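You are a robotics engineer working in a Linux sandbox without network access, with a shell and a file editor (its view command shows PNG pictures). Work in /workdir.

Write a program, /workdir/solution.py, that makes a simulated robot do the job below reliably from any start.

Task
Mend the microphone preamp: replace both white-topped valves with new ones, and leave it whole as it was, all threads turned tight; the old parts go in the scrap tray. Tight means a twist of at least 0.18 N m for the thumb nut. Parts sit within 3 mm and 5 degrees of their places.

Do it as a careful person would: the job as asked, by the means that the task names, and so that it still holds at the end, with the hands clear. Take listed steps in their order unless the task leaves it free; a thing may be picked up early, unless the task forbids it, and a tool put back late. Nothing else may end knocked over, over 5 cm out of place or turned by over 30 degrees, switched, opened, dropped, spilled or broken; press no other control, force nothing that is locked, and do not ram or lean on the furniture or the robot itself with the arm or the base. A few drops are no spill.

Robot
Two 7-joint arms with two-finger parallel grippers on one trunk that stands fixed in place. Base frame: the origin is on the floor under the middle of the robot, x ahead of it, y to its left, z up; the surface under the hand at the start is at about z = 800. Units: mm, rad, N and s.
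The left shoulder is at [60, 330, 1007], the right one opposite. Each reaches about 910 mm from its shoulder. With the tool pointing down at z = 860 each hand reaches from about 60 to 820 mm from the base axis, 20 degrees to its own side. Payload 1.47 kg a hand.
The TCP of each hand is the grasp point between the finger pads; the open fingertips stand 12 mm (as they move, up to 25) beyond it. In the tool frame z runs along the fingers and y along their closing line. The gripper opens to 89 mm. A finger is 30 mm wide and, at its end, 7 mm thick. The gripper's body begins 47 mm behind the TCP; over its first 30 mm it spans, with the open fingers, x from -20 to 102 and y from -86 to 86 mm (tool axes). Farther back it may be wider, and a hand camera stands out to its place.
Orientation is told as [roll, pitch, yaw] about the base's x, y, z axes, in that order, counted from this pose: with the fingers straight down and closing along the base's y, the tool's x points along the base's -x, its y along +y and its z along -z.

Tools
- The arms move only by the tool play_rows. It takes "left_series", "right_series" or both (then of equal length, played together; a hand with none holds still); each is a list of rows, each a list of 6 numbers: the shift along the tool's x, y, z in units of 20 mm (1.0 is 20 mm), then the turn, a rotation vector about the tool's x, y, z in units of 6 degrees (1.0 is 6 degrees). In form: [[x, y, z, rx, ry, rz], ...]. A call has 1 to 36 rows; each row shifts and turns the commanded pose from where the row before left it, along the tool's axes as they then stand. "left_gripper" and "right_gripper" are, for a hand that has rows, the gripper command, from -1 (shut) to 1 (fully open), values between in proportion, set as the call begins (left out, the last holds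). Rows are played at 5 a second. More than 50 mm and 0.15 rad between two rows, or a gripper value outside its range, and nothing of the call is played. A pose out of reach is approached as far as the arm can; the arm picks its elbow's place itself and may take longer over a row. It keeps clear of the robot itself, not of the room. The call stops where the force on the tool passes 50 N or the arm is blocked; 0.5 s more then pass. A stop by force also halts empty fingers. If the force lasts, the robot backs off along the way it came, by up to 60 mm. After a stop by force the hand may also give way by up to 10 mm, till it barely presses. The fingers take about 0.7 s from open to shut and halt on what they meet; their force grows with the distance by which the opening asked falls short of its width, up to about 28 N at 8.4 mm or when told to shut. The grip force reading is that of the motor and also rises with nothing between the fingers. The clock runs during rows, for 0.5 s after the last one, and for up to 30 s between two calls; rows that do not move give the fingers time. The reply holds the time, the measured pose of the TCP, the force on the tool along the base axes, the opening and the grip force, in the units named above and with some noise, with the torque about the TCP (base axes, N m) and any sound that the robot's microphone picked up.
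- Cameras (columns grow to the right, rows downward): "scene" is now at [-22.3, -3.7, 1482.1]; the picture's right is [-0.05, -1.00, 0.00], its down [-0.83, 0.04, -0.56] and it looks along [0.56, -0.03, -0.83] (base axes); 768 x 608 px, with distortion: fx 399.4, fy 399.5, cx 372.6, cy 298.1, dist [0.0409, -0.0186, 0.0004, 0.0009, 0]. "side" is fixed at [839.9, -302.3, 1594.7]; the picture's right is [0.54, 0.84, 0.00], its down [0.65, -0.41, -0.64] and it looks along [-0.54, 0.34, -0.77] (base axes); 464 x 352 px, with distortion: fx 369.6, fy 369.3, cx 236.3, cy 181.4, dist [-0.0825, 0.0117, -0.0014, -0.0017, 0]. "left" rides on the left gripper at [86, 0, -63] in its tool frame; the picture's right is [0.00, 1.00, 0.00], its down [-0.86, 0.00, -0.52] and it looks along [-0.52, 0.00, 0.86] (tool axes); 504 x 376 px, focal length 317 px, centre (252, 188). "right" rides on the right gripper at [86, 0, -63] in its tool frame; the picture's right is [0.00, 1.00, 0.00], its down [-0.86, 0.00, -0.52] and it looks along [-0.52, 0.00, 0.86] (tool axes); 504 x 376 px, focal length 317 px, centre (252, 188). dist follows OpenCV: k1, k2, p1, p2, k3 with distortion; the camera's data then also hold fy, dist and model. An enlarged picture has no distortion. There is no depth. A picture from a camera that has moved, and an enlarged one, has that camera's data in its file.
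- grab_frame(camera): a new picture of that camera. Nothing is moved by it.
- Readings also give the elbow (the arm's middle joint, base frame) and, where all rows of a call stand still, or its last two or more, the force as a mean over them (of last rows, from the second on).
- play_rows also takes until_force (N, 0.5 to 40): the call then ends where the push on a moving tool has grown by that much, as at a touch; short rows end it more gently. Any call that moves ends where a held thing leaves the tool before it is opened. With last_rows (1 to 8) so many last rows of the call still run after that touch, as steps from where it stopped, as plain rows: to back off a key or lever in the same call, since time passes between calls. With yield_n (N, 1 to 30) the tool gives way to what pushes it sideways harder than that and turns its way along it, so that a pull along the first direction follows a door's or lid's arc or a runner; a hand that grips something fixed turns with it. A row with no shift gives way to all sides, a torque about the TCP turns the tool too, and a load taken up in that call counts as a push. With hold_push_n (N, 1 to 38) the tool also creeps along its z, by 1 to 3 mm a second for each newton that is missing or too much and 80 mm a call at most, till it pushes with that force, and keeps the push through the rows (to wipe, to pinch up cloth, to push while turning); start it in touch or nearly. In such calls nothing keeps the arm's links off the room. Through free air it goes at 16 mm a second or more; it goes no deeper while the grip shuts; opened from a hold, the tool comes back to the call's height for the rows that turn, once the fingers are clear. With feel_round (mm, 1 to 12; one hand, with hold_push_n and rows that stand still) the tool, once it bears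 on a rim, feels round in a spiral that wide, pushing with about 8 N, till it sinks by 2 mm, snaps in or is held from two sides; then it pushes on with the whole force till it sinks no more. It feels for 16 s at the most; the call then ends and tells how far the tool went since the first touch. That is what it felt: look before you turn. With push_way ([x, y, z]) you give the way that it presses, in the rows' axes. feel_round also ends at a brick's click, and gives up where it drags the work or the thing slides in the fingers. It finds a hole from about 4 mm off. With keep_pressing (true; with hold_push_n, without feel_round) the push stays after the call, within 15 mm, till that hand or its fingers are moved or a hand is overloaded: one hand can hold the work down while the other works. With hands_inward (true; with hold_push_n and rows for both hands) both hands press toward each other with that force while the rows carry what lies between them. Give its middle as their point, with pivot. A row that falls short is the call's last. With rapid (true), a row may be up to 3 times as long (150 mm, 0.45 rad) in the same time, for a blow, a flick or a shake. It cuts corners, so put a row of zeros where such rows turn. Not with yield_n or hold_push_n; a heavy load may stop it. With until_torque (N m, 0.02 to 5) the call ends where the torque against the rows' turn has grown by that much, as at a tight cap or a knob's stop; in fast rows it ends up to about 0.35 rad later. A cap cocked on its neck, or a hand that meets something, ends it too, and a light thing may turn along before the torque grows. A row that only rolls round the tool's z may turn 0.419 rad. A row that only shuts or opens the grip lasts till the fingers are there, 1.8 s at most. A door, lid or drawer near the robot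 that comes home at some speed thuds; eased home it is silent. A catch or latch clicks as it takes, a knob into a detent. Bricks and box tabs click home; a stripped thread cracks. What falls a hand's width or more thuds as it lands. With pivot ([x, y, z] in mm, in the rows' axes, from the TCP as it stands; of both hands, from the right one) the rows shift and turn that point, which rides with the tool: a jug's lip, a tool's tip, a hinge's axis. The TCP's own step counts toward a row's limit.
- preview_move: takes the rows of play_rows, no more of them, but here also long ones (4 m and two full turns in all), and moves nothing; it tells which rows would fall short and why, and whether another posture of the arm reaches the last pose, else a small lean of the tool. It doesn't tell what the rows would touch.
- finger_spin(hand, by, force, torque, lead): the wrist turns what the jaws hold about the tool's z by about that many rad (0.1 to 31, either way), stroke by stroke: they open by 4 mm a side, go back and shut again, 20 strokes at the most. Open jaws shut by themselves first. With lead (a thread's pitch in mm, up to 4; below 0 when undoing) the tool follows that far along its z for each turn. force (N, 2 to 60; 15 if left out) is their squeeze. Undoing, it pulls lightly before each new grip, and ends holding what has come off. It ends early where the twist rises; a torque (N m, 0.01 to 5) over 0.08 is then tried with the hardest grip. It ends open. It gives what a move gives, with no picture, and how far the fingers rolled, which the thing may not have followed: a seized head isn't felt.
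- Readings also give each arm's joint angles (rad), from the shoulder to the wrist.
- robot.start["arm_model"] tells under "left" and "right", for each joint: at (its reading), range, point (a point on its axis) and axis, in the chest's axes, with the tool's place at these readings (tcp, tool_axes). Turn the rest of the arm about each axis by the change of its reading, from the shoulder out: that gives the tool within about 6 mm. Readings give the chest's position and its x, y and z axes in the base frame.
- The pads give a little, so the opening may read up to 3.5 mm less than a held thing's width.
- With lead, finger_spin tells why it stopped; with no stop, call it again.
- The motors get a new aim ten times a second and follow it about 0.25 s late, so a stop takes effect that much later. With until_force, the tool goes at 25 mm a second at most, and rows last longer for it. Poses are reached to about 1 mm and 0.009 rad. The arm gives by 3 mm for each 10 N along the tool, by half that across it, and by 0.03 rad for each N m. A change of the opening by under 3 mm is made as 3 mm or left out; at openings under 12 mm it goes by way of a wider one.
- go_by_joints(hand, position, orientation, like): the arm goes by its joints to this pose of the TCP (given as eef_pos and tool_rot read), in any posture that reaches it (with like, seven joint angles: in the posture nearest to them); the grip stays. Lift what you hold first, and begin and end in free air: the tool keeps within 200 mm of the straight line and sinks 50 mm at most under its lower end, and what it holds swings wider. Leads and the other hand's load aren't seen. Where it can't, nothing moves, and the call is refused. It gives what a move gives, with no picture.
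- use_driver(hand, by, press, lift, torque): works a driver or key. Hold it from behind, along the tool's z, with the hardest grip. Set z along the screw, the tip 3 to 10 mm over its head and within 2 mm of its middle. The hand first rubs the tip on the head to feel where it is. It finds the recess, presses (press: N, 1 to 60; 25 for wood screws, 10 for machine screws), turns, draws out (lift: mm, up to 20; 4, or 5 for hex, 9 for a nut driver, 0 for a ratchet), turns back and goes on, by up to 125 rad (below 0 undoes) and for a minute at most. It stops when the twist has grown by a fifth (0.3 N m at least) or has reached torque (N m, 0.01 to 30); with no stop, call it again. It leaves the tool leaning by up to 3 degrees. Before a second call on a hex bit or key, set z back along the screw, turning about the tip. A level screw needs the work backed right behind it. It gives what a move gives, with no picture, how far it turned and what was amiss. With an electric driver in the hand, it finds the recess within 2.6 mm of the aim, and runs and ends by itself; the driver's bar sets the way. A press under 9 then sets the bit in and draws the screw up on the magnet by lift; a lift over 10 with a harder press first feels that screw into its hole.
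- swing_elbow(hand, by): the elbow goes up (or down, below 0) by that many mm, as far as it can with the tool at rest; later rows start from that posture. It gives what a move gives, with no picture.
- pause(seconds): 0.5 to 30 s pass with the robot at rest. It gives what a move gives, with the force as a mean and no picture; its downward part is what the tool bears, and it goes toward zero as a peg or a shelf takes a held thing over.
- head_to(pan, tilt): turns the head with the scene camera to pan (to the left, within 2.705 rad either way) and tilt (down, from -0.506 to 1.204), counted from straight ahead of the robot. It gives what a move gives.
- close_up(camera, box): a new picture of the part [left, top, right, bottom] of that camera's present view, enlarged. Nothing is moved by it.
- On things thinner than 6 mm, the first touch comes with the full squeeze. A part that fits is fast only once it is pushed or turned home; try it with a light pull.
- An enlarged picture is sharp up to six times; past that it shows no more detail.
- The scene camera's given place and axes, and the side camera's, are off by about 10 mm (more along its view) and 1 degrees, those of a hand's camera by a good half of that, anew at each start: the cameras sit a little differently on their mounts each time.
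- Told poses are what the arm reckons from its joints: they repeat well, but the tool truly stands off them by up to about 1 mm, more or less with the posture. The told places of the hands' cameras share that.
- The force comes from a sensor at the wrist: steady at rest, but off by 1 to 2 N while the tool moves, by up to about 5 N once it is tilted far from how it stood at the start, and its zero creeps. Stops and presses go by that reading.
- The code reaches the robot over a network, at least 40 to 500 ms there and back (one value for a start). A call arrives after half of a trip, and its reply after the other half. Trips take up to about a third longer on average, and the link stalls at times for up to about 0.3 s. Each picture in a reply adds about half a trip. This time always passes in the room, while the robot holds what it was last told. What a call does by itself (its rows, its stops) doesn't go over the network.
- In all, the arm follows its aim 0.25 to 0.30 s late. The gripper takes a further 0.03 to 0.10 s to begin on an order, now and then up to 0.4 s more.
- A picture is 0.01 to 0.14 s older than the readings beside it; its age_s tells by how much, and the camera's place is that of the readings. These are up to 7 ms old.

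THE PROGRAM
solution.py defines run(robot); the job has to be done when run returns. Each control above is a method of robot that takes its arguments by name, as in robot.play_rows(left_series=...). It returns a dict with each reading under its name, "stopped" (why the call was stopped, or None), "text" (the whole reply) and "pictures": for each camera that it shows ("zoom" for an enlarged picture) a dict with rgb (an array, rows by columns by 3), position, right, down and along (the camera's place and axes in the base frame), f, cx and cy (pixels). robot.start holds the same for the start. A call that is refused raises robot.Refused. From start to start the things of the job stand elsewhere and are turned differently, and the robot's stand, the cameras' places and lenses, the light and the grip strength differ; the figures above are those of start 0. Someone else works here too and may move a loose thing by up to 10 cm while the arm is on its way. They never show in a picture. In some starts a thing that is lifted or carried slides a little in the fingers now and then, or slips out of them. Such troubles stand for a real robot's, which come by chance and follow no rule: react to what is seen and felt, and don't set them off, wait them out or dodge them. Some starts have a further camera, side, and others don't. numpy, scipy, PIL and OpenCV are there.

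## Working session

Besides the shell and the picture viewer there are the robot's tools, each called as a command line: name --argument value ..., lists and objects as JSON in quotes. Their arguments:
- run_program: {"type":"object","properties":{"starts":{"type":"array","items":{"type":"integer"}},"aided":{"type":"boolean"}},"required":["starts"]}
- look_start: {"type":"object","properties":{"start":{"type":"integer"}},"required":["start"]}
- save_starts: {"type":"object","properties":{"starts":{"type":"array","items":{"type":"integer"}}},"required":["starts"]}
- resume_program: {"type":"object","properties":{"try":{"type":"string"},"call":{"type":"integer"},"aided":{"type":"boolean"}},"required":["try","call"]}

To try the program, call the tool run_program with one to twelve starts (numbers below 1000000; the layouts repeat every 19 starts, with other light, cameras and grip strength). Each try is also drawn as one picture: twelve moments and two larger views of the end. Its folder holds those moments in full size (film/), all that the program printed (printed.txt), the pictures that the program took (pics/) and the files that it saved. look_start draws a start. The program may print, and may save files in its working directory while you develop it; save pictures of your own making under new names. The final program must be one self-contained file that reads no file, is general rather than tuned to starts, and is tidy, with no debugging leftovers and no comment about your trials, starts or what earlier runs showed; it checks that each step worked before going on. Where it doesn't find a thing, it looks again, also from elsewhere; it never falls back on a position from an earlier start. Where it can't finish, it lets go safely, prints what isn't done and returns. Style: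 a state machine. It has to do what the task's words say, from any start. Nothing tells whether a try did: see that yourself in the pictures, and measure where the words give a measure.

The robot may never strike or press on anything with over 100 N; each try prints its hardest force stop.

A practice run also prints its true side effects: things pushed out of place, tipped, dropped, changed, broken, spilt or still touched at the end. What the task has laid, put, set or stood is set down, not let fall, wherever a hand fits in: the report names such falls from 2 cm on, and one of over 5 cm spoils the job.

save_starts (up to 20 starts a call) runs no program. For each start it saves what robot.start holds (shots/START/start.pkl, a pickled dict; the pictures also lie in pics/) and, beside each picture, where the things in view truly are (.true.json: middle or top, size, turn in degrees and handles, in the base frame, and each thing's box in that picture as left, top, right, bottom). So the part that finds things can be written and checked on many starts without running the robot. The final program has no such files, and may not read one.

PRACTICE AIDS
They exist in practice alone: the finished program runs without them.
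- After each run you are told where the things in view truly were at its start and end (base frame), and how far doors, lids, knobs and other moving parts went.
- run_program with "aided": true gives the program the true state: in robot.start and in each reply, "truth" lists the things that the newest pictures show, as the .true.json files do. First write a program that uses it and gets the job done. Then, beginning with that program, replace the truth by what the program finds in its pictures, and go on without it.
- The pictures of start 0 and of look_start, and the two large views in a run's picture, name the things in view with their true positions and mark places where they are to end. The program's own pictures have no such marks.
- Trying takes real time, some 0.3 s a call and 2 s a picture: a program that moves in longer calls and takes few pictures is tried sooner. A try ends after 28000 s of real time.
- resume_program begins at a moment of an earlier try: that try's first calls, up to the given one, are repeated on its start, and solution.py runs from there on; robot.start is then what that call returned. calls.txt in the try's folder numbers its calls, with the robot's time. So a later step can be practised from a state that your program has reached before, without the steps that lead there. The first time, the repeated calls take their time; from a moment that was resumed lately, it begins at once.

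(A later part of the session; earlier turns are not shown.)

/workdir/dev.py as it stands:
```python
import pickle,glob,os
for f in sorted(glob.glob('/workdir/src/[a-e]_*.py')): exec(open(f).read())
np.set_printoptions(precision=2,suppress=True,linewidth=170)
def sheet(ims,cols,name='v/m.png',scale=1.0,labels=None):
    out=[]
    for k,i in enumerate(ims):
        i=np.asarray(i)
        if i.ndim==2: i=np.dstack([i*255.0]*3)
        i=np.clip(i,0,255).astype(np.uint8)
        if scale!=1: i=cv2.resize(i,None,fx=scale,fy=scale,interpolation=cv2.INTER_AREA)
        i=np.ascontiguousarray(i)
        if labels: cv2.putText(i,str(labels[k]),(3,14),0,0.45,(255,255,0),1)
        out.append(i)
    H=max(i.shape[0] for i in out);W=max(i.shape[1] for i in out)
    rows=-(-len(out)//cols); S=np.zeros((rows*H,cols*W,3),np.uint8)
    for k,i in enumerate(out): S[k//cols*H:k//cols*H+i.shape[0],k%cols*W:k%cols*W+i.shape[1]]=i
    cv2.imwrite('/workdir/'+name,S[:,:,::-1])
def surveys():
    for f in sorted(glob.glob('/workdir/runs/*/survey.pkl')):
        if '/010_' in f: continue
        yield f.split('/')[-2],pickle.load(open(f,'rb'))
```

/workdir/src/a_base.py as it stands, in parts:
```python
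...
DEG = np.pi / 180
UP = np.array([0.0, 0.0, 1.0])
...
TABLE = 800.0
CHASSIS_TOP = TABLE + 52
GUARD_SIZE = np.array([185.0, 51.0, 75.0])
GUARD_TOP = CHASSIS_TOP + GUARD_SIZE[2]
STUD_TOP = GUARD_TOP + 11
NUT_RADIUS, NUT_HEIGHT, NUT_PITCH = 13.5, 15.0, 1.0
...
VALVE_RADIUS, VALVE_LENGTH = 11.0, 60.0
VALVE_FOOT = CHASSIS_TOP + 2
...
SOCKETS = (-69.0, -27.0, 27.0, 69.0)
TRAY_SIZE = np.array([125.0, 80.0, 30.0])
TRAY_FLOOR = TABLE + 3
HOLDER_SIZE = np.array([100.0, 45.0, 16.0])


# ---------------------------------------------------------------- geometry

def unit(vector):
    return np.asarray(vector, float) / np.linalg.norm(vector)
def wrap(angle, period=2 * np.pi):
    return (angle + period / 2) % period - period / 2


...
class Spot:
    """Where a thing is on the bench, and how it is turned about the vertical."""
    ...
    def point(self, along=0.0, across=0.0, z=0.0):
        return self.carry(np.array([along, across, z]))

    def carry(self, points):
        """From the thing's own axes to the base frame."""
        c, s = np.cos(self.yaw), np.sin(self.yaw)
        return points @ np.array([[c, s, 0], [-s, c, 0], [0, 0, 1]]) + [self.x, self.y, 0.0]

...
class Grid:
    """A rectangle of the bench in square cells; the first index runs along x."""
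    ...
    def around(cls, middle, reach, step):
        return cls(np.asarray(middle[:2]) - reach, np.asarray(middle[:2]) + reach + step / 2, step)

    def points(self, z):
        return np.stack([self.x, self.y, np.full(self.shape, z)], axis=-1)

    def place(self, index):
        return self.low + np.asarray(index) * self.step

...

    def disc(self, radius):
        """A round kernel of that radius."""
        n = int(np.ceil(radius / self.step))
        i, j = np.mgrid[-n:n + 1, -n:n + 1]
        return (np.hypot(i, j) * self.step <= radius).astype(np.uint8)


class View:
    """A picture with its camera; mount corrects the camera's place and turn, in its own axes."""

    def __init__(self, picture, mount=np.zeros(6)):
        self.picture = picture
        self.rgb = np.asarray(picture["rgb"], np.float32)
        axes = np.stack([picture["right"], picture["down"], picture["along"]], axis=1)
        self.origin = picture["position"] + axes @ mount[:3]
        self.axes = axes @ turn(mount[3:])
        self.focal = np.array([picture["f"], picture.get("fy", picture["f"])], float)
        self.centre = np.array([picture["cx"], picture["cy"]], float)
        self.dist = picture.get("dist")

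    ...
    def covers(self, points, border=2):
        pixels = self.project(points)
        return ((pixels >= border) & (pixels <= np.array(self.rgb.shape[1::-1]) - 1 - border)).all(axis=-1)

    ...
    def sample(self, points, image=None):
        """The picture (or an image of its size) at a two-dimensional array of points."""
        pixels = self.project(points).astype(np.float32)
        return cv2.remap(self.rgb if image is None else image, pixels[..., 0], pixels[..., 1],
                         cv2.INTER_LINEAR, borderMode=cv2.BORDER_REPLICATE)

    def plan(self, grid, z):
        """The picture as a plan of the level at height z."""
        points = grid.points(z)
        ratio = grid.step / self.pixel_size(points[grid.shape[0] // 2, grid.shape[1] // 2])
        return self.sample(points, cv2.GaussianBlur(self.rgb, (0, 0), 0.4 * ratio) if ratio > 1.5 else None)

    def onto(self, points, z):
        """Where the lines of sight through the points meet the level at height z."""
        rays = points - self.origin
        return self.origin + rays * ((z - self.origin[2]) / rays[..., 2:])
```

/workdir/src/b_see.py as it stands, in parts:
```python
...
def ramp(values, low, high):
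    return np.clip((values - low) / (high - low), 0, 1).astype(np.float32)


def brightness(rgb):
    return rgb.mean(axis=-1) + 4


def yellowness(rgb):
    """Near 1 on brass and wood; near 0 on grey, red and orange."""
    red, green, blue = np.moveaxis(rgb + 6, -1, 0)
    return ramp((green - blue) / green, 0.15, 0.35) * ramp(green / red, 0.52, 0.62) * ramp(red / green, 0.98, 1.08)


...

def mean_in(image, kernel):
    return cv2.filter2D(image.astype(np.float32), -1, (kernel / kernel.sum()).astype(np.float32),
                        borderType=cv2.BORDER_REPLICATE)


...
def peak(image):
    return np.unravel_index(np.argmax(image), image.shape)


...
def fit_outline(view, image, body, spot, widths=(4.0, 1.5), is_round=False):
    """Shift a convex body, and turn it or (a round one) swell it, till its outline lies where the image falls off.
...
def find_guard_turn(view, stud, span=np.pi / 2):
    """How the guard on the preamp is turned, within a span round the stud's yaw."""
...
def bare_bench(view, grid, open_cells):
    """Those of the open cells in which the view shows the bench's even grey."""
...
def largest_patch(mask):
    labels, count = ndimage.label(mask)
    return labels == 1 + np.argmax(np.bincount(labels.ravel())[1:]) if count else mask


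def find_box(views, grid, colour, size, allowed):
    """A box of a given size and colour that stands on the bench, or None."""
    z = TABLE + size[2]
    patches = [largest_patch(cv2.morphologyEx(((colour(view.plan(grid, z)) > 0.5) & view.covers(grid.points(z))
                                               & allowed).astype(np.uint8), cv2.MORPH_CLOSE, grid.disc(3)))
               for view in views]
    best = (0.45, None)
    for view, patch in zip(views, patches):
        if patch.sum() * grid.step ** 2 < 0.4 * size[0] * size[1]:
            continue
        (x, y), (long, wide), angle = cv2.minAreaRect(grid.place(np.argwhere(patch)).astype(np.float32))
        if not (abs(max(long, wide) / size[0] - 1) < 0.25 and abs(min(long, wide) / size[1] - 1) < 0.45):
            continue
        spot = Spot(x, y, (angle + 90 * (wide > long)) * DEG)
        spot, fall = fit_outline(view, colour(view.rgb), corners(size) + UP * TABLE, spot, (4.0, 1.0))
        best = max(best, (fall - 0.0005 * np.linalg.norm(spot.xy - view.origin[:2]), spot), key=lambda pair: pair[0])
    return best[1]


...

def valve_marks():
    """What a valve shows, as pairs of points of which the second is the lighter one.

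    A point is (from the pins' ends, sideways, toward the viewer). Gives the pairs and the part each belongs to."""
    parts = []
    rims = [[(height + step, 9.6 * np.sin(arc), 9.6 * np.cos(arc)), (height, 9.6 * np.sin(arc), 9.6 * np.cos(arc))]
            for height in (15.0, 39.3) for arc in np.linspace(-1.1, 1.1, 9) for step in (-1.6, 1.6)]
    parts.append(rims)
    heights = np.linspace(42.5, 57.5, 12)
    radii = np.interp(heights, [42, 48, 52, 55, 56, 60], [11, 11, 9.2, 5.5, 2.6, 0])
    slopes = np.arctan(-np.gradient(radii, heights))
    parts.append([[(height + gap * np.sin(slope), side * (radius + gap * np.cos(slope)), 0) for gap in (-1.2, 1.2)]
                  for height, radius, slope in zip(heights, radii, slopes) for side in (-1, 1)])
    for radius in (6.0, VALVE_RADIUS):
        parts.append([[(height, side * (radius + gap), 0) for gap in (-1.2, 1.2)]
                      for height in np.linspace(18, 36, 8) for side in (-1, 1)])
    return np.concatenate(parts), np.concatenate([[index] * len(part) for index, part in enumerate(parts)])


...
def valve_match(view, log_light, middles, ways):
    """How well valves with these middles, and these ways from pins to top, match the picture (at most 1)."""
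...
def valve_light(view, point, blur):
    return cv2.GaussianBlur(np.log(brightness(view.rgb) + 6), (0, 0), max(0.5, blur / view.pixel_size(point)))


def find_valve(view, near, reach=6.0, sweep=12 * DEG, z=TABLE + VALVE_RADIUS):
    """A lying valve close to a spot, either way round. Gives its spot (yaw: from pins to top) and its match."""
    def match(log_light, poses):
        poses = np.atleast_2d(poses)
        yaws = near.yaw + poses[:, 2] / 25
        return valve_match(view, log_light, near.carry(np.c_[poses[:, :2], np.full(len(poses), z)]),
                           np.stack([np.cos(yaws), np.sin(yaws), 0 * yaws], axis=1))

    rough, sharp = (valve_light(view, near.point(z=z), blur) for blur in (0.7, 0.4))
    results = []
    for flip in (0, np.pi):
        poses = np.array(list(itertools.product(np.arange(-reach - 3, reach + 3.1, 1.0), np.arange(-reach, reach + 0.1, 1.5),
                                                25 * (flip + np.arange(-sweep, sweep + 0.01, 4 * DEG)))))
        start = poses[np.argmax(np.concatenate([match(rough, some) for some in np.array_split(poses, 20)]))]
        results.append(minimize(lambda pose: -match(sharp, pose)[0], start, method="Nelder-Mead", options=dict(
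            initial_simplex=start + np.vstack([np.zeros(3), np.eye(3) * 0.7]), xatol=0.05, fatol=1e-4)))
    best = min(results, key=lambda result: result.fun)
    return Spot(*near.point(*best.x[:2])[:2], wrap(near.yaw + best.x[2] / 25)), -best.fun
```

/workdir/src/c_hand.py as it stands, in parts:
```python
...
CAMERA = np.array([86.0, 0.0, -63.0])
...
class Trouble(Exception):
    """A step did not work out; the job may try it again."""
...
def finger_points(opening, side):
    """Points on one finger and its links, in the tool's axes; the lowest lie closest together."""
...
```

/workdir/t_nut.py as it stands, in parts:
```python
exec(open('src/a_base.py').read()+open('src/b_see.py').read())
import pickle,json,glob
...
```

```bash
cd /workdir && cat > t2.py <<'E'
from dev import *
ims=[];lab=[]
for n,d in surveys():
    m,xy=d['cal']['left']; T=list(d['truth'].values())
    h=[t for t in T if t['name']=='valve holder'][0]; c=np.array(h['centre'],float)
    S=[View(p,m) for k,p in d['views'] if k[0]=='s']
    v=min(S,key=lambda v:np.linalg.norm(v.origin[:2]-c[:2]))
    g=Grid.around(c,75,1.0); P=v.plan(g,816)[::-1,::-1]
    ims+= [P,yellowness(P)]; lab+=[n[-2:],'']
sheet(ims,8,labels=lab)
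E
python t2.py
```

```text
(no output)
```

View /workdir/v/m.png

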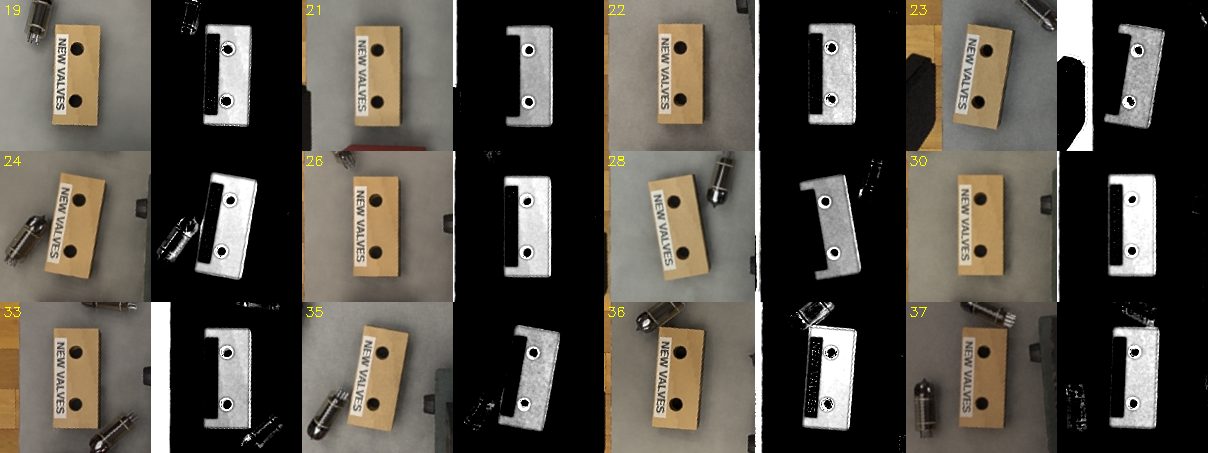

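```bash
cd /workdir && cat > t2.py <<'E'
from dev import *
ims=[];lab=[]
for n,d in surveys():
    m,xy=d['cal']['left']; T=list(d['truth'].values())
    vs=[t for t in T if 'topped valve' in t['name'] and t.get('tilt',0)>45]
    for k,p in d['views']:
        if k[0] in 'v':
            v=View(p,m); c=np.array(vs[int(k[1])]['centre'],float)
            r=[find_valve(v,Spot(c[0],c[1],y),5,15*DEG) for y in np.arange(0,180,30)*DEG]
            f,q=max(r,key=lambda a:a[1])
            g=Grid((-42,-22),(42,22),0.33); P=v.sample(f.carry(g.points(811)))[::-1,::-1]
            ims.append(np.clip(P*1.4,0,255)); lab.append(f'{n[-2:]}{k} {q:.2f} {np.linalg.norm(f.xy-c[:2]):.1f}')
sheet(ims,8,labels=lab)
E
python t2.py
```

```text
(no output)
```

View /workdir/v/m.png

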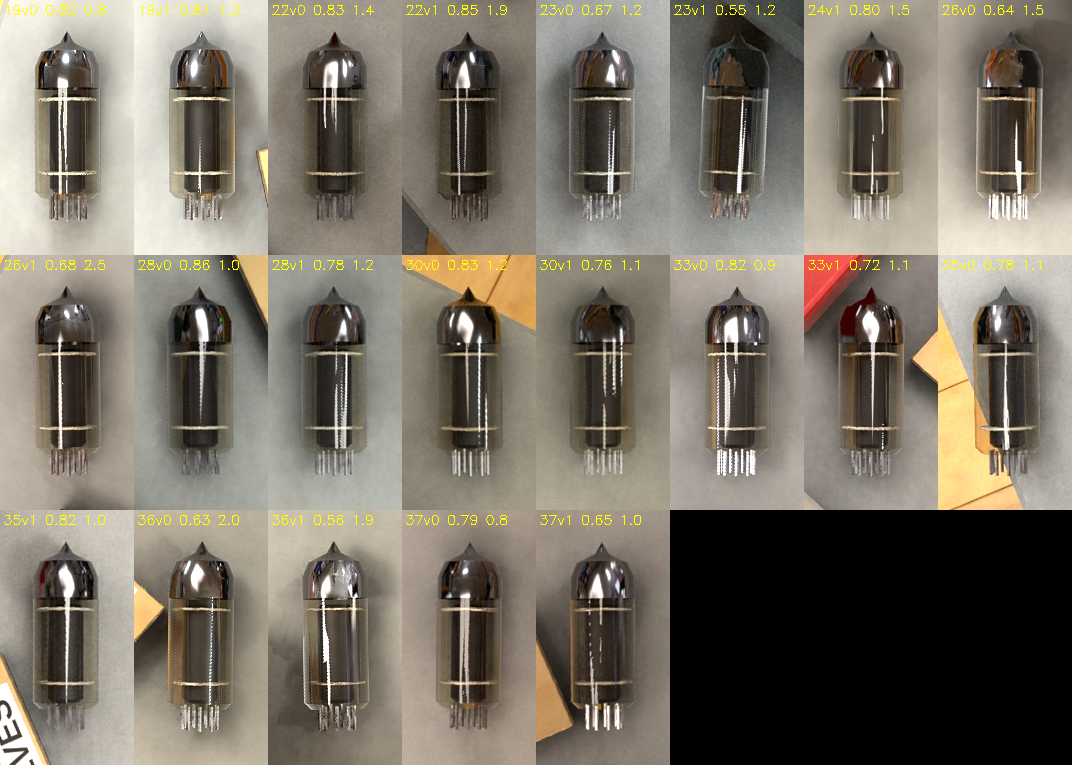

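```bash
cd /workdir && cat > t2.py <<'E'
from dev import *
import json
def truth(s):
    T={}
    for f in glob.glob(f'shots/{s}/pics/*.true.json'):
        d=json.load(open(f)); d=d if isinstance(d,list) else d.get('things',d)
        for t in d:
            if 'centre' in t: T[(t['name'],tuple(t['centre']))]=t
    return list(T.values())
SH={'L':np.array([60,330]),'R':np.array([60,-330])}
for s in range(19):
    T=truth(s)+truth(s+19); g=lambda n:[t for t in T if t['name']==n][0]
    nut=np.array(g('thumb nut')['centre'][:2]); tray=g('scrap tray'); ho=[t for t in T if t['name']=='valve holder']
    vs=[]
    for t in T:
        if 'topped valve' in t['name'] and t.get('tilt',0)>45 and all(np.linalg.norm(np.array(t['centre'])-v)>8 for v in vs): vs.append(np.array(t['centre']))
    D=lambda p:'/'.join(str(int(np.linalg.norm(np.array(p[:2])-SH[h]))) for h in 'LR')
    print(s,'nut',nut.astype(int),'far sock',D(nut+[69,0]),'tray',np.array(tray['centre'][:2]).astype(int),int(tray['yaw']),'hold',ho and np.array(ho[0]['centre'][:2]).astype(int),'valves',[(v[:2].astype(int).tolist(),D(v)) for v in vs])
E
python t2.py
```

```text
0 nut [387 -44] far sock 544/488 tray [355  70] 180 hold [] valves [([485, 115], '476/615'), ([657, 7], '678/685')]
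1 nut [515 -94] far sock 674/574 tray [455  20] 180 hold [600  20] valves [([670, -5], '695/691'), ([567, -21], '616/593')]
2 nut [538  -4] far sock 640/636 tray [415 114] -2 hold [550 120] valves [([393, 47], '437/503'), ([332, 44], '394/462')]
3 nut [488 -42] far sock 620/574 tray [355  70] 180 hold [500  70] valves [([331, -32], '452/402'), ([282, -88], '473/328')]
4 nut [409 -34] far sock 554/512 tray [355  70] 180 hold [529 102] valves [([595, 47], '605/654'), ([555, -57], '628/565')]
5 nut [374  61] far sock 468/547 tray [305 170] 180 hold [446 164] valves [([432, 214], '389/659'), ([542, 150], '514/680')]
6 nut [ 415 -144] far sock 635/463 tray [355 -30] 180 hold [ 615 -141] valves [([460, 28], '501/536'), ([686, -158], '793/649')]
7 nut [515 -94] far sock 674/574 tray [455  20] 180 hold [600  20] valves [([665, -92], '737/650'), ([689, 60], '684/740')]
8 nut [446 -38] far sock 585/540 tray [405  70] 180 hold [550  70] valves [([560, 118], '543/671'), ([648, 90], '635/722')]
9 nut [515 -44] far sock 643/596 tray [455  70] 180 hold [633  73] valves [([682, 31], '690/719'), ([744, 12], '754/764')]
10 nut [496 -93] far sock 658/557 tray [355  20] 180 hold [500  20] valves [([305, -82], '479/348'), ([458, 75], '472/567')]
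11 nut [532  14] far sock 626/641 tray [451 131] -14 hold [600 120] valves [([702, 174], '660/816'), ([703, 95], '684/770')]
12 nut [415   6] far sock 533/540 tray [355 120] 180 hold [500 120] valves [([592, 26], '612/640'), ([590, 93], '580/678')]
13 nut [515 -44] far sock 643/596 tray [455  70] 180 hold [600  70] valves [([698, 93], '680/765'), ([620, 132], '593/725')]
14 nut [453  22] far sock 555/580 tray [394 137] 180 hold [539 136] valves [([620, 105], '603/709'), ([484, 99], '482/603')]
15 nut [410 -37] far sock 557/511 tray [355  70] 180 hold [519  98] valves [([571, -72], '650/572'), ([580, 75], '579/659')]
16 nut [565 -94] far sock 713/620 tray [505  20] 180 hold [] valves [([727, 88], '709/787'), ([633, 49], '638/687')]
17 nut [401  12] far sock 518/533 tray [355 120] 180 hold [548 125] valves [([615, 143], '585/729'), ([561, 24], '587/613')]
18 nut [ 525 -102] far sock 686/580 tray [405  20] 180 hold [] valves [([553, 58], '563/627'), ([654, -4], '681/677')]
```

```bash
cd /workdir && ls old runs/008_start0 && grep -v grab_frame runs/008_start0/calls.txt | cut -c1-200 | tail -22; tail -25 runs/008_start0/printed.txt | cut -c1-260
```

```text
old:
ex1.py
ex2.py
ex3.py
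ex4.py
ex5.py
ex6.py
ex7.py

runs/008_start0:
calls.txt
film
film.png
printed.txt
solution.py
92 383.7 s play_rows
93 386.9 s play_rows
94 390.1 s play_rows
95 391.1 s pause
96 392.5 s play_rows
97 393.5 s play_rows
98 394.6 s play_rows
99 397.2 s play_rows
100 400.4 s play_rows
101 403.0 s play_rows
102 404.1 s play_rows
103 405.1 s play_rows
104 406.1 s play_rows
105 407.1 s play_rows
106 409.7 s play_rows
107 412.3 s pause
108 413.9 s play_rows
109 414.9 s play_rows
110 415.9 s play_rows
111 416.9 s play_rows
112 417.9 s play_rows
113 420.3 s play_rows
    pause 378.6 [457.9, -43.4, 917.4] [0.002, 0.0, 0.0] F [-0.1, 0.0, 1.0] T [0.01, 0.06, 0.01] [([457.0, -43.0, 891.0], 1)]  
    pulled 380.0 [458.2, -43.3, 923.3] [0.002, -0.002, 0.0] F [0.4, -0.1, 0.0] T [0.03, 0.05, 0.01] [([458.0, -43.0, 897.0], 1)]  
OFFSET 0 2.5 1.5 2
    above 381.0 [456.0, -41.2, 919.8] [0.002, -0.002, 0.0] F [0.4, 0.1, 0.2] T [-0.01, 0.04, 0.0] [([456.0, -41.0, 894.0], 1)]  
    touch 383.7 [455.9, -41.3, 917.3] [0.002, -0.002, 0.0] F [0.7, -0.2, 0.9] T [0.01, 0.03, 0.0] [([455.0, -41.0, 891.0], 1)] stopped in row 10 (left hand): 
    wiggle 386.9 [455.4, -41.4, 917.5] [0.002, 0.002, -0.001] F [0.3, -0.4, 1.1] T [-0.01, 0.06, 0.01] [([455.0, -42.0, 891.0], 1)]  
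    wiggle 390.1 [456.1, -41.4, 917.3] [0.002, 0.002, 0.0] F [0.5, -0.3, 0.6] T [0.0, 0.03, 0.01] [([455.0, -42.0, 891.0], 1)]  
    pause 391.1 [456.2, -41.4, 917.4] [0.002, 0.002, 0.0] F [0.2, -0.1, 0.6] T [0.03, 0.06, 0.0] [([456.0, -42.0, 891.0], 1)]  
    pulled 392.5 [456.0, -41.1, 923.8] [0.002, 0.002, 0.0] F [0.5, 0.0, 0.0] T [0.0, 0.05, 0.01] [([455.0, -41.0, 898.0], 1)]  
TILT
    touch 397.2 [456.1, -44.5, 917.0] [0.002, 0.002, 0.0] F [0.8, -0.2, 1.0] T [0.0, 0.07, 0.0] [([455.0, -45.0, 891.0], 1)] stopped in row 10 (left hand): 
    wiggle 400.4 [456.0, -44.4, 915.8] [0.0, -0.004, 0.0] F [1.2, 0.6, 4.1] T [0.06, 0.01, 0.01] [([456.0, -44.0, 890.0], 0)]  
    push 403.0 [456.0, -43.4, 910.1] [-0.004, -0.011, -0.002] F [0.6, -0.2, 17.2] T [0.15, -0.01, 0.01] [([456.0, -44.0, 884.0], 0)]  heard: snap
    side 404.1 [456.1, -43.4, 910.1] [-0.004, -0.009, -0.002] F [-2.3, 0.6, 16.7] T [0.11, -0.01, 0.05] [([456.0, -44.0, 884.0], 0)]  
    side 405.1 [456.2, -43.5, 910.1] [-0.003, -0.005, -0.003] F [-4.2, 1.6, 17.6] T [0.12, 0.04, 0.04] [([456.0, -44.0, 884.0], 0)]  
    side 406.1 [456.7, -43.6, 910.4] [-0.002, 0.0, -0.005] F [-7.8, 3.6, 21.1] T [0.19, 0.23, 0.04] [([456.0, -44.0, 884.0], 1)]  
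    side 407.1 [456.9, -43.7, 910.4] [0.0, 0.003, -0.005] F [-9.6, 4.4, 21.9] T [0.23, 0.33, 0.03] [([456.0, -44.0, 884.0], 1)]  
    open 409.7 [456.9, -43.7, 910.4] [0.0, 0.003, -0.005] F [0.4, -0.1, 0.2] T [0.03, 0.05, 0.01] [([456.0, -44.0, 884.0], 1)]  
    pause 412.3 [456.9, -43.7, 910.4] [0.0, 0.003, -0.005] F [0.3, -0.1, 0.2] T [0.03, 0.04, 0.02] [([456.0, -44.0, 884.0], 1)]  
    shut 413.9 [456.9, -43.7, 910.4] [0.0, 0.003, -0.005] F [0.4, -0.2, 0.2] T [0.02, 0.05, 0.02] [([456.0, -44.0, 884.0], 1)]  
    back 414.9 [456.7, -43.9, 910.4] [0.003, 0.0, -0.003] F [-6.5, 2.5, 17.9] T [0.08, 0.27, -0.03] [([456.0, -44.0, 884.0], 1)]  
    back 415.9 [456.6, -43.9, 910.4] [0.002, -0.001, -0.002] F [-5.4, 2.8, 19.1] T [0.1, 0.26, 0.0] [([456.0, -44.0, 884.0], 1)]  
    back 416.9 [456.5, -43.8, 910.3] [0.002, -0.005, 0.0] F [-3.9, 2.1, 18.2] T [0.04, 0.18, 0.0] [([456.0, -44.0, 884.0], 0)]  
    back 417.9 [456.2, -43.6, 910.3] [-0.002, -0.01, 0.002] F [-0.5, 0.8, 16.3] T [-0.06, 0.06, 0.0] [([456.0, -44.0, 884.0], 0)]  
    open 420.3 [456.2, -43.6, 910.3] [-0.003, -0.01, 0.0] F [0.4, 0.0, 0.2] T [0.0, 0.04, 0.02] [([456.0, -44.0, 884.0], 0)]  
```

```bash
cd /workdir && cat mont.py summ.py; ls runs/004_start0/pics runs/005_start0/pics | tr '\n' ' '; grep -h -i "fingers\|thread" runs/003_start0/printed.txt | cut -c1-420 | head -8
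```

```text
import sys
from PIL import Image, ImageDraw
out=sys.argv[1]; cols=int(sys.argv[2]); sc=float(sys.argv[3]); fs=sys.argv[4:]
ims=[Image.open(f).convert('RGB') for f in fs]
w=int(max(i.width for i in ims)*sc); h=int(max(i.height for i in ims)*sc)
rows=(len(ims)+cols-1)//cols
m=Image.new('RGB',(w*cols,h*rows))
for k,i in enumerate(ims):
    i=i.resize((int(i.width*sc),int(i.height*sc)),Image.BICUBIC)
    ImageDraw.Draw(i).text((3,3),'/'.join(fs[k].split('/')[-2:]),fill=(255,255,0))
    m.paste(i,((k%cols)*w,(k//cols)*h))
m.save(out)
import json,glob,pickle,sys
for s in range(19):
    th={}
    for f in sorted(glob.glob(f'shots/{s}/pics/*.true.json')):
        for t in json.load(open(f))['things']:
            if 'centre' in t: th[(t['name'],tuple(t['centre']))]=t
    d=pickle.load(open(f'shots/{s}/start.pkl','rb'))
    print('---',s,list(d['pictures']),d['left_eef_pos'],d['right_eef_pos'],d['head pan, tilt'],d['chest position'])
    for k,t in sorted(th.items()):
        print('   ',t['name'],t['centre'],t.get('size'),t.get('yaw'),t.get('tilt'),t.get('foot_top_z'))
runs/004_start0/pics: 055_right.json 055_right.png 060_right.json 060_right.png 062_scene.json 062_scene.png 064_left.json 064_left.png 065_zoom.json 065_zoom.png 066_zoom.json 066_zoom.png 068_left.json 068_left.png 069_zoom.json 069_zoom.png 072_left.json 072_left.png 088_left.json 088_left.png 090_left.json 090_left.png 091_zoom.json 091_zoom.png  runs/005_start0/pics: 000_left.json 000_left.png 000_right.json 000_right.png 000_scene.json 000_scene.png 000_side.json 000_side.png 004_left.json 004_left.png 005_zoom.json 005_zoom.png 008_left.json 008_left.png 010_left.json 010_left.png 013_left.json 013_left.png 019_right.json 019_right.png 020_left.json 020_left.png 021_scene.json 021_scene.png 024_right.json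 024_right.png 025_left.json 025_left.png 027_right.json 027_right.png 028_left.json 028_left.png 029_scene.json 029_scene.png 030_zoom.json 030_zoom.png 035_right.json 035_right.png 036_left.json 036_left.png 042_left.json 042_left.png 043_zoom.json 043_zoom.png 046_left.json 046_left.png 047_zoom.json 047_zoom.png fingers rolled: -17.645
{'stopped': None, 'time': 124.7, 'left_eef_pos': [387.3, -43.9, 956.3], 'left_tool_rot': [0.01, -0.009, -1.215], 'left_force': [0.3, -0.2, 0.0], 'left_mean force': [0.25, -0.19, -0.01], 'left_wrist_torque': [0.03, 0.03, 0.0], 'left_gripper_width': 40.7, 'left_grasp_force': 0.2, 'left_joint angles': [0.798, 0.091, 0.058, 1.967, -0.014, 1.072, 2.789], 'left_elbow': [113.0, 270.9, 1294.0], 'right_eef_pos': [329.9, -329.
fingers rolled: -15.533
{'stopped': None, 'time': 197.3, 'left_eef_pos': [387.6, -43.8, 957.6], 'left_tool_rot': [-0.002, 0.002, -1.384], 'left_force': [0.0, -0.2, 0.2], 'left_mean force': [0.08, -0.19, 0.18], 'left_wrist_torque': [0.03, -0.02, 0.0], 'left_gripper_width': 40.7, 'left_grasp_force': 0.0, 'left_joint angles': [0.611, 0.105, 0.25, 1.948, -0.03, 1.096, 2.63], 'left_elbow': [118.9, 273.1, 1292.9], 'right_eef_pos': [329.9, -329.8,
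fingers rolled: -11.886
stopped: it has come off its thread and is still held
{'stopped': 'it has come off its thread and is still held', 'time': 275.4, 'left_eef_pos': [386.7, -43.5, 963.4], 'left_tool_rot': [0.002, 0.003, 0.454], 'left_force': [0.3, -0.2, -0.5], 'left_wrist_torque': [0.03, 0.03, 0.01], 'left_gripper_width': 26.4, 'left_grasp_force': 28.0, 'left_joint angles': [0.356, 0.108, 0.515, 1.939, -0.056, 1.112, -1.794], 'left_elbow': [123.0, 278.9, 1293.0], 'right_eef_pos': [329.9, -
```

```bash
cd /workdir && python mont.py v/m.png 3 0.75 runs/004_start0/pics/064_left.png runs/004_start0/pics/065_zoom.png runs/004_start0/pics/072_left.png runs/004_start0/pics/088_left.png runs/005_start0/pics/024_right.png runs/005_start0/pics/025_left.png runs/005_start0/pics/035_right.png runs/005_start0/pics/013_left.png runs/005_start0/pics/046_left.png; cat runs/003_start0/solution.py | tail -32
```

```text
CAM = np.array([86., 0, -63]); ALONG = np.array([-0.5175, 0, 0.8557])
def look_pose(target, dist, R):
    "TCP place so that the hand camera looks at target from dist"
    return np.array(target, float) - R @ ALONG * dist - R @ CAM
def brief(rep):
    return ' | '.join(l for l in rep['text'].split('\n') if not l.startswith(('chest', 'head', 'left_', 'right_')))
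def run(robot):
    b = Bot(robot)
    h = 'left'
    b.move('right', [330, -330, 1200])
    R = rpy(0, 0, 0)
    b.move(h, [580, 80, 1000], R)
    b.move(h, [580, 80, 840], R)
    for g in [1, 0.6, 0.3, 0, -0.25, -0.5, -1]:
        b.move(h, [580, 80, 830], R, grip=g, tail=4)
        b.move(h, [580, 80, 805], R, step=1.0, until_force=4)
        rep = b.call('pause', seconds=0.5)
        print('G', g, rep[h + '_gripper_width'], rep[h + '_eef_pos'], rep[h + '_force'])
    b.move(h, [580, 80, 1000], R, grip=0.1)
    b.move(h, [387, -44, 1000], R)
    b.move(h, [387, -44, 952], R, tail=2)
    b.snap(h, 'atnut')
    for i in range(3):
        rep = b.call('finger_spin', hand=h, by=-31, lead=-0.8, force=20)
        print(rep['text'])
        print({k: v for k, v in rep.items() if k not in ('text', 'pictures', 'truth')})
        print([t for t in rep.get('truth', []) if 'nut' in t['name']])
        if rep[h + '_gripper_width'] < 29: break
    b.snap(h, 'nutoff')
    p, _ = b.pose(h)
    b.move(h, p + [0, 0, 30])
    b.snap(h, 'nutoff2')
```

View /workdir/v/m.png

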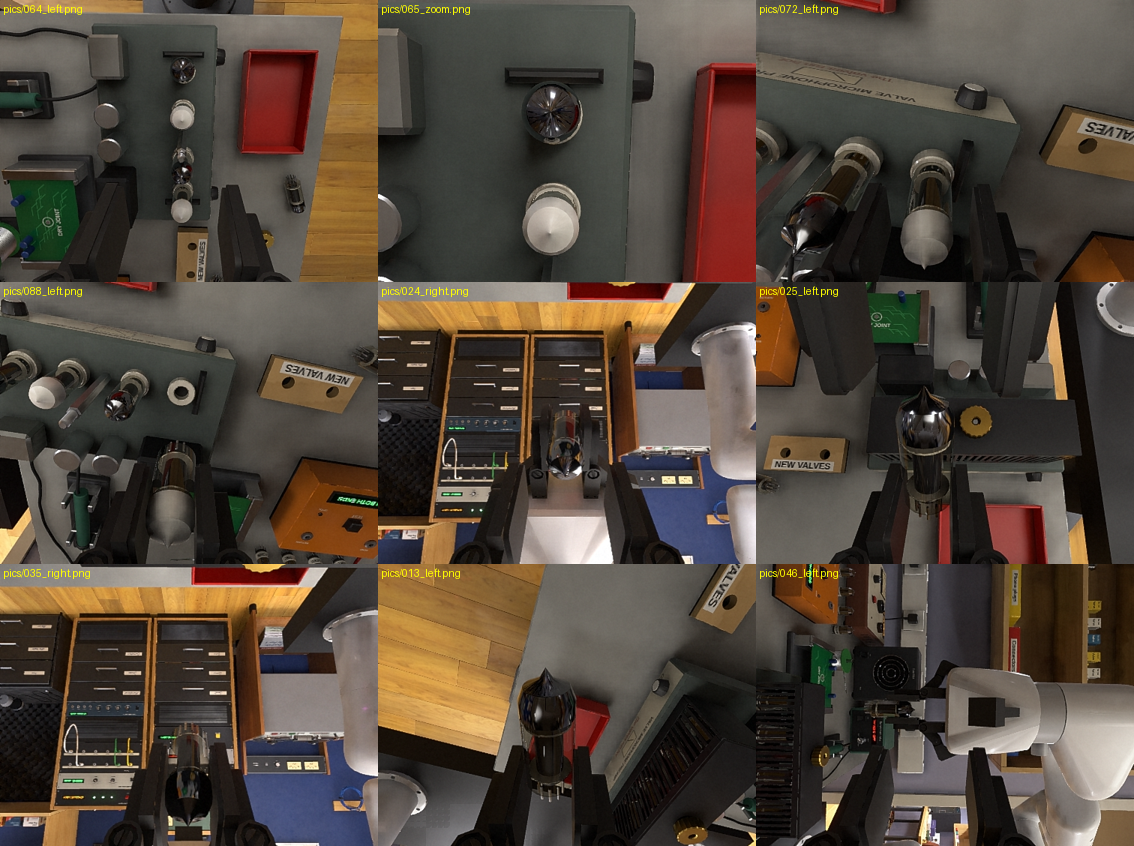

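```bash
cd /workdir && python - <<'E'
import re
a=open('src/a_base.py').read()
a=a.replace('''HOLDER_SIZE = np.array([100.0, 45.0, 16.0])
''','''HOLDER_SIZE = np.array([100.0, 45.0, 16.0])
NUT_SIZE = np.array([2 * NUT_RADIUS, 2 * NUT_RADIUS, NUT_HEIGHT])
LYING_VALVE = np.array([VALVE_LENGTH, 2 * VALVE_RADIUS, 2 * VALVE_RADIUS])
STANDING_VALVE = LYING_VALVE[::-1]
CLUTTER_TOP = TABLE + 66
''')
a=a.replace('''    def __init__(self, picture, mount=np.zeros(6)):
        self.picture = picture
''','''    def __init__(self, picture, mount=np.zeros(6), blinds=()):
        self.picture, self.blinds = picture, list(blinds)
''')
a=a.replace('''    """A picture with its camera; mount corrects the camera's place and turn, in its own axes."""
''','''    """A picture with its camera.

    The mount corrects the camera's place and turn, in its own axes; blinds are convex bodies in its way."""
''')
a+='''
    def shadow(self, grid, body, z):
        """The cells at height z that a convex body hides."""
        body = body[body[:, 2] < self.origin[2] - 10]
        mask = np.zeros(grid.shape, np.uint8)
        if len(body) > 2:
            cells = np.clip((self.onto(body, z)[:, 1::-1] - grid.low[::-1]) / grid.step, -2e4, 2e4)
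            cv2.fillConvexPoly(mask, cv2.convexHull(np.rint(cells).astype(np.int32)), 1)
        return mask > 0

    def shows(self, grid, z, bodies=()):
        """The cells at height z that are in the picture, and hidden neither by blinds nor by these bodies."""
        cells = self.covers(grid.points(z))
        for body in [*self.blinds, *bodies]:
            cells &= ~self.shadow(grid, body, z)
        return cells
'''
a=a.replace('''    def disc(self, radius):
        """A round kernel of that radius."""
        n = int(np.ceil(radius / self.step))
        i, j = np.mgrid[-n:n + 1, -n:n + 1]
        return (np.hypot(i, j) * self.step <= radius).astype(np.uint8)
''','''    def offsets(self, reach):
        """The level offsets of a square kernel's cells from its middle."""
        count = int(np.ceil(reach / self.step))
        return np.stack(np.mgrid[-count:count + 1, -count:count + 1, 0:1], axis=-1)[:, :, 0] * self.step

    def disc(self, radius, hole=0.0):
        """A round kernel."""
        distance = np.linalg.norm(self.offsets(radius), axis=-1)
        return ((distance <= radius) & (distance >= hole)).astype(np.uint8)

    def beyond(self, size, yaw, reach):
        """A kernel that tells how far its cells lie outside a rectangle (below 0: inside)."""
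        own = Spot(0, 0, yaw).own(self.offsets(np.linalg.norm(size[:2]) / 2 + 1.5 * reach))
        return (abs(own) - size / 2)[..., :2].max(axis=-1)
''')
open('src/a_base.py','w').write(a)

b=open('src/b_see.py').read()
b=re.sub(r'def ring\(grid.*?\n\n\n','',b,flags=re.S,count=1)
b=re.sub(r'ring\(grid, (\d+), (\d+)\)',r'grid.disc(\2, \1)',b)
b=re.sub(r'def shadow_of\(view.*?\n\n\n','',b,flags=re.S,count=1)
b=b.replace('''def mean_in(''','''def woodiness(rgb):
    """The holder's wood and its white label, in a picture scaled so that the bench is 100."""
    red, green, blue = np.moveaxis(rgb + 4, -1, 0)
    wood = ramp((red - blue) / red, 0.22, 0.36) * ramp(green / red, 0.55, 0.65) * ramp(red, 70, 100)
    label = ramp(np.minimum(red, blue), 125, 145)
    return cv2.morphologyEx(np.maximum(wood, label), cv2.MORPH_CLOSE, np.ones((3, 3)))


def mean_in(''',1)
i=b.index('def find_box'); j=b.index('def valve_marks')
b=b[:i]+'''def find_box(looks, grid, size, allowed=True):
    """A box that stands on the bench, or None. A look is a view and an image of the box's colour in it."""
    z = TABLE + size[2]
    best = (0.9, None)
    for view, image in looks:
        signed = (2 * view.sample(grid.points(z), image) - 1) * view.shows(grid, z)
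        for yaw in np.arange(0, np.pi, 6 * DEG):
            beyond = grid.beyond(size, yaw, 14)
            score = (mean_in(signed, beyond < -1) - mean_in(signed, (beyond > 2) & (beyond < 14))) * allowed
            if score.max() > best[0]:
                best = (score.max(), (view, image, Spot(*grid.place(peak(score)), yaw)))
    if best[1] is None:
        return None
    view, image, spot = best[1]
    return fit_outline(view, image, corners(size) + UP * TABLE, spot, (5.0, 2.5, 1.0))[0]


def spot_valves(view, grid, bare, allowed):
    """Spots at which something as large as a lying valve breaks the bare bench."""
    light = np.log(brightness(view.plan(grid, TABLE + VALVE_RADIUS)))
    weight = cv2.GaussianBlur(bare.astype(np.float32), (0, 0), 12 / grid.step)
    bench = cv2.GaussianBlur(light * bare, (0, 0), 12 / grid.step) / (weight + 1e-6)
    other = ramp(cv2.dilate(abs(light - bench), np.ones((2, 2))), 0.1, 0.45) * (allowed & ~bare & (weight > 0.02))
    scores = []
    yaws = np.arange(0, np.pi, 10 * DEG)
    for yaw in yaws:
        beyond = grid.beyond(LYING_VALVE - [4, 0, 0], yaw, 11)
        rim = (beyond > 3) & (beyond < 11)
        scores.append((mean_in(other, beyond < -3) - 1.3 * mean_in(other, rim)) * ramp(mean_in(bare, rim), 0.1, 0.3))
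    score, found = np.max(scores, axis=0), []
    while score.max() > 0.45:
        index = peak(score)
        found.append(Spot(*grid.place(index), yaws[np.argmax([each[index] for each in scores])]))
        along, across = np.moveaxis(abs(found[-1].own(grid.points(0))[..., :2]), -1, 0)
        score[(along < 45) & (across < 20)] = 0
    return found


'''+b[j:]
i=b.index('def find_valve')
b=b[:i]+'''def find_valve(view, near, reach=6.0, sweep=12 * DEG, z=TABLE + VALVE_RADIUS):
    """A lying valve close to a spot, either way round. Gives its spot (yaw: from pins to top) and its match."""
    def match(log_light, poses):
        poses = np.atleast_2d(poses)
        yaws = near.yaw + poses[:, 2] / 25
        return valve_match(view, log_light, near.carry(np.c_[poses[:, :2], np.full(len(poses), z)]),
                           np.stack([np.cos(yaws), np.sin(yaws), 0 * yaws], axis=1))

    rough, sharp = (valve_light(view, near.point(z=z), blur) for blur in (0.7, 0.4))
    results = []
    for flip in (0, np.pi):
        poses = np.array(list(itertools.product(np.arange(-reach - 3, reach + 3.1, 1.0), np.arange(-reach, reach + 0.1, 1.5),
                                                25 * (flip + np.arange(-sweep, sweep + 0.01, 4 * DEG)))))
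        rough_match = np.concatenate([match(rough, some) for some in np.array_split(poses, 20)])
        for start in poses[np.argsort(-rough_match)[:3]]:
            results.append(minimize(lambda pose: -match(sharp, pose)[0], start, method="Nelder-Mead", options=dict(
                initial_simplex=start + np.vstack([np.zeros(3), np.eye(3) * 0.7]), xatol=0.1, fatol=1e-3)))
    best = min(results, key=lambda result: result.fun)
    return Spot(*near.point(*best.x[:2])[:2], wrap(near.yaw + best.x[2] / 25)), -best.fun
'''
open('src/b_see.py','w').write(b)
E
cat > src/d_bench.py <<'E'


# ---------------------------------------------------------------- the bench

@dataclass(eq=False)
class Thing:
    """A box that stands for a thing, or for a part of one."""
    name: str
    size: np.ndarray
    spot: Spot
    foot: float = TABLE

    @property
    def top(self):
        return self.spot.point(z=self.foot + self.size[2])

    def corners(self, margin=0.0):
        return self.spot.carry(corners(self.size + [2 * margin, 2 * margin, 0]) + UP * self.foot)

    def distance(self, points):
        beyond = abs(self.spot.own(points) - UP * (self.foot + self.size[2] / 2)) - self.size / 2
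        outside = np.linalg.norm(np.maximum(beyond, 0), axis=-1)
        if self.name != "tray":
            return outside
        from_wall = -beyond[..., :2].max(axis=-1) - 3
        return np.where(from_wall > 0, np.hypot(from_wall, outside), outside)

    def level_distance(self, points):
        return np.linalg.norm(np.maximum(abs(self.spot.own(points)) - self.size / 2, 0)[..., :2], axis=-1)


class Bench:
    """What is known of the preamp, of the loose things round it and of the room between them."""

    def __init__(self):
        self.stud = Spot(450.0, 0.0)
        self.fitted = {"guard", "nut"}
        self.sockets = dict.fromkeys(SOCKETS, "unseen")
        self.things = []
        self.grid = self.bare = self.from_clutter = None

    def all(self, name):
        return [thing for thing in self.things if thing.name == name]

    def one(self, name):
        if not self.all(name):
            raise Trouble(f"the {name} is not in sight")
        return self.all(name)[0]

    def on_preamp(self, name, size, along=0.0, across=0.0, foot=CHASSIS_TOP):
        return Thing(name, np.array(size, float), Spot(*self.stud.point(along, across)[:2], self.stud.yaw), foot)

    def preamp(self):
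        parts = [self.on_preamp("chassis", (232, 132, 52), across=-29, foot=TABLE),
                 self.on_preamp("knobs", (200, 10, 38), across=41, foot=TABLE),
                 self.on_preamp("transformers", (210, 55, 62), across=-65),
                 self.on_preamp("stud", (5, 5, STUD_TOP - CHASSIS_TOP))]
        parts += [self.on_preamp("seated valve", STANDING_VALVE, along, foot=VALVE_FOOT)
                  for along, content in self.sockets.items() if content != "empty"]
        if "guard" in self.fitted:
            parts.append(self.on_preamp("guard", GUARD_SIZE))
        if "nut" in self.fitted:
            parts.append(self.on_preamp("nut", NUT_SIZE, foot=GUARD_TOP))
        return parts

    def clearance(self, points, but=None):
        """How far the points are from all things but one; what is low down is left to the touch."""
        gap = min(thing.distance(points).min() for thing in self.preamp() + self.things if thing is not but)
        if self.grid is None:
            return gap
        high = points[points[:, 2] > TABLE + 25]
        above = np.maximum(high[:, 2] - CLUTTER_TOP, 0)
        return min(gap, np.hypot(self.grid.read(self.from_clutter, high), above).min(initial=gap))

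    def room_for(self, size, margin, yaws):
        """Spots at which a thing of that size would stand on the bare bench, with a margin all round."""
        points = self.grid.points(TABLE)
        free = self.bare & (self.grid.x > min(thing.corners()[:, 0].min() for thing in self.preamp() + self.things))
        for thing in self.things:
            free &= thing.level_distance(points) > 3
        spots = []
        for yaw in yaws:
            roomy = mean_in(free, self.grid.beyond(size, yaw, margin) < margin) > 0.997
            spots += [Spot(*self.grid.place(4 * index), yaw) for index in np.argwhere(roomy[::4, ::4])]
        return spots

    def read(self, views):
        """Make out the bare bench and the loose things in views from above."""
        grid = self.grid = Grid(self.stud.xy - (300, 220), self.stud.xy + (450, 300), 2.0)
        solids = [part.corners(1) for part in self.preamp()]
        shown = [view.shows(grid, TABLE, solids) for view in views]
        bares = [bare_bench(view, grid, cells) for view, cells in zip(views, shown)]
        bare = largest_patch(np.any(bares, axis=0))
        self.bare = cv2.morphologyEx(bare.astype(np.uint8), cv2.MORPH_CLOSE, grid.disc(4)) > 0
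        top = np.maximum.accumulate(np.maximum.accumulate(bare, axis=0)[:, ::-1], axis=1)[:, ::-1]
        self.things = []
        self.read_boxes(views, bares, top)
        near_top = cv2.dilate(top.astype(np.uint8), grid.disc(14)) > 0
        self.read_valves(views, bares, [cells & near_top for cells in shown])
        clutter = top & ~self.bare & np.any(shown, axis=0)
        for thing in self.preamp() + self.things:
            clutter &= thing.level_distance(grid.points(TABLE)) > 14
        clutter = cv2.erode(clutter.astype(np.uint8), grid.disc(6))
        self.from_clutter = ndimage.distance_transform_edt(clutter == 0) * grid.step

    def read_boxes(self, views, bares, top):
        balanced = [(view, view.rgb * 100 / np.median(view.plan(self.grid, TABLE)[bare], axis=0))
                    for view, bare in zip(views, bares) if bare.any()]
        for name, size, colour in (("tray", TRAY_SIZE, redness), ("holder", HOLDER_SIZE, woodiness)):
            spot = find_box([(view, colour(rgb)) for view, rgb in balanced], self.grid, size, top)
            if spot is not None:
                self.things.append(Thing(name, size, spot))

    def read_valves(self, views, bares, shown):
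        found = []
        for view, bare, cells in zip(views, bares, shown):
            cells = cells & view.shows(self.grid, TABLE + VALVE_RADIUS, [thing.corners(1) for thing in self.things])
            found += [find_valve(view, spot) for spot in spot_valves(view, self.grid, bare, cells)]
        for spot, match in sorted(found, key=lambda pair: -pair[1]):
            if match > 0.38 and all(spot.gap(valve.spot) > 20 for valve in self.all("valve")):
                self.things.append(Thing("valve", LYING_VALVE, spot))
                self.things[-1].match = match
E
cat > t.py <<'E'
from dev import *
import time
def blinds(v):
    A=np.stack([-(v['down']*0.8557+v['along']*0.5175),v['right'],-0.5175*v['down']+0.8557*v['along']],1); p=v['position']-A@CAMERA
    return [(finger_points(89,sd)[:-9,None]+corners(np.full(3,8.))-4*UP).reshape(-1,3)@A.T+p for sd in(-1,1)]
def benches():
  for n,d in surveys():
    m,xy=d['cal']['left']; T=list(d['truth'].values())
    V={k:View(p,m,blinds(p)) for k,p in d['views']}; S=[V[k] for k in V if k[0]=='s']
    b=Bench(); b.stud=Spot(*xy); b.stud.yaw=find_guard_turn(V['left6'],b.stud); b.read(S)
    yield n,b,T
if __name__=='__main__':
  ims=[];lab=[];t0=time.time();B=[]
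  for n,b,T in benches():
    B.append((n,b))
    tr=lambda nm:[t for t in T if t['name']==nm and 'size' in t and t['size']][0]
    def err(nm,t): return [np.r_[x.spot.xy-t['centre'][:2],wrap(x.spot.yaw-t['yaw']*DEG,np.pi)/DEG].round(1).tolist() for x in b.all(nm)]
    vs=[t for t in T if 'topped valve' in t['name'] and t.get('tilt',0)>45]
    print(n[-2:],'tray',err('tray',tr('scrap tray')),'holder',err('holder',tr('valve holder')),[(round(float(x.match),2),round(min(np.linalg.norm(x.spot.xy-t['centre'][:2]) for t in vs))) for x in b.all('valve')],round(time.time()-t0)); t0=time.time()
    im=np.dstack([b.bare*150+(b.from_clutter==0)*100,b.bare*150,b.bare*150]).astype(float)
    for th in b.things+b.preamp(): im[th.level_distance(b.grid.points(0))==0]=(0,90,255)
    ims.append(im[::-1,::-1]); lab.append(n[-2:])
  sheet(ims,6,labels=lab,scale=0.75); pickle.dump(B,open('benches.pkl','wb'))
E
sed -i 's/^for f in sorted(glob.glob(.\/workdir\/src\/\[a-e\]_\*.py.)): exec(open(f).read())/for f in sorted(glob.glob("\/workdir\/src\/[a-g]_*.py")): exec(compile(open(f).read(),f,"exec"))/' dev.py && head -3 dev.py && python t.py
```

```text
import pickle,glob,os
for f in sorted(glob.glob("/workdir/src/[a-g]_*.py")): exec(compile(open(f).read(),f,"exec"))
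np.set_printoptions(precision=2,suppress=True,linewidth=170)
19 tray [[1.1, 0.0, -0.4]] holder [[0.5, -1.2, -0.0]] [(0.83, 2), (0.74, 1), (0.43, 362)] 5
21 tray [[-1.1, 0.3, 0.1]] holder [[2.9, 2.6, -0.2]] [(0.7, 2)] 5
22 tray [[1.7, -0.5, -0.2]] holder [[1.5, 1.8, 0.0]] [(0.76, 2), (0.75, 1)] 5
23 tray [[-0.2, -0.7, 0.0]] holder [[0.1, 3.2, -0.2]] [(0.75, 1), (0.48, 2), (0.42, 257), (0.39, 333), (0.39, 266)] 5
24 tray [[0.7, 0.6, 0.1]] holder [[0.5, 0.6, 0.6]] [(0.74, 2), (0.67, 1), (0.45, 274), (0.38, 360)] 5
26 tray [[-0.2, 1.7, 0.1]] holder [[0.0, 1.1, 0.3]] [(0.69, 3), (0.63, 1), (0.43, 282), (0.4, 276)] 6
28 tray [[-0.7, 1.1, 0.2]] holder [[-0.9, 1.1, 0.3]] [(0.81, 1), (0.74, 1), (0.41, 349)] 6
30 tray [[1.6, 0.8, -0.4]] holder [[1.4, 0.9, 0.2]] [(0.76, 3), (0.72, 1), (0.39, 369)] 6
33 tray [[-0.8, -0.0, -0.0]] holder [[-0.6, 2.6, -0.8]] [(0.8, 0), (0.71, 1), (0.41, 292)] 6
35 tray [[-1.2, -0.7, 0.1]] holder [[-1.5, -0.9, -0.1]] [(0.74, 1), (0.71, 1), (0.41, 350)] 5
36 tray [[-0.4, 1.3, 0.0]] holder [[0.1, 3.4, -0.5]] [(0.64, 2), (0.6, 2), (0.44, 289), (0.39, 282)] 6
37 tray [[-0.1, -1.8, -0.0]] holder [[-0.3, -1.6, -0.1]] [(0.66, 1), (0.65, 1)] 5
```

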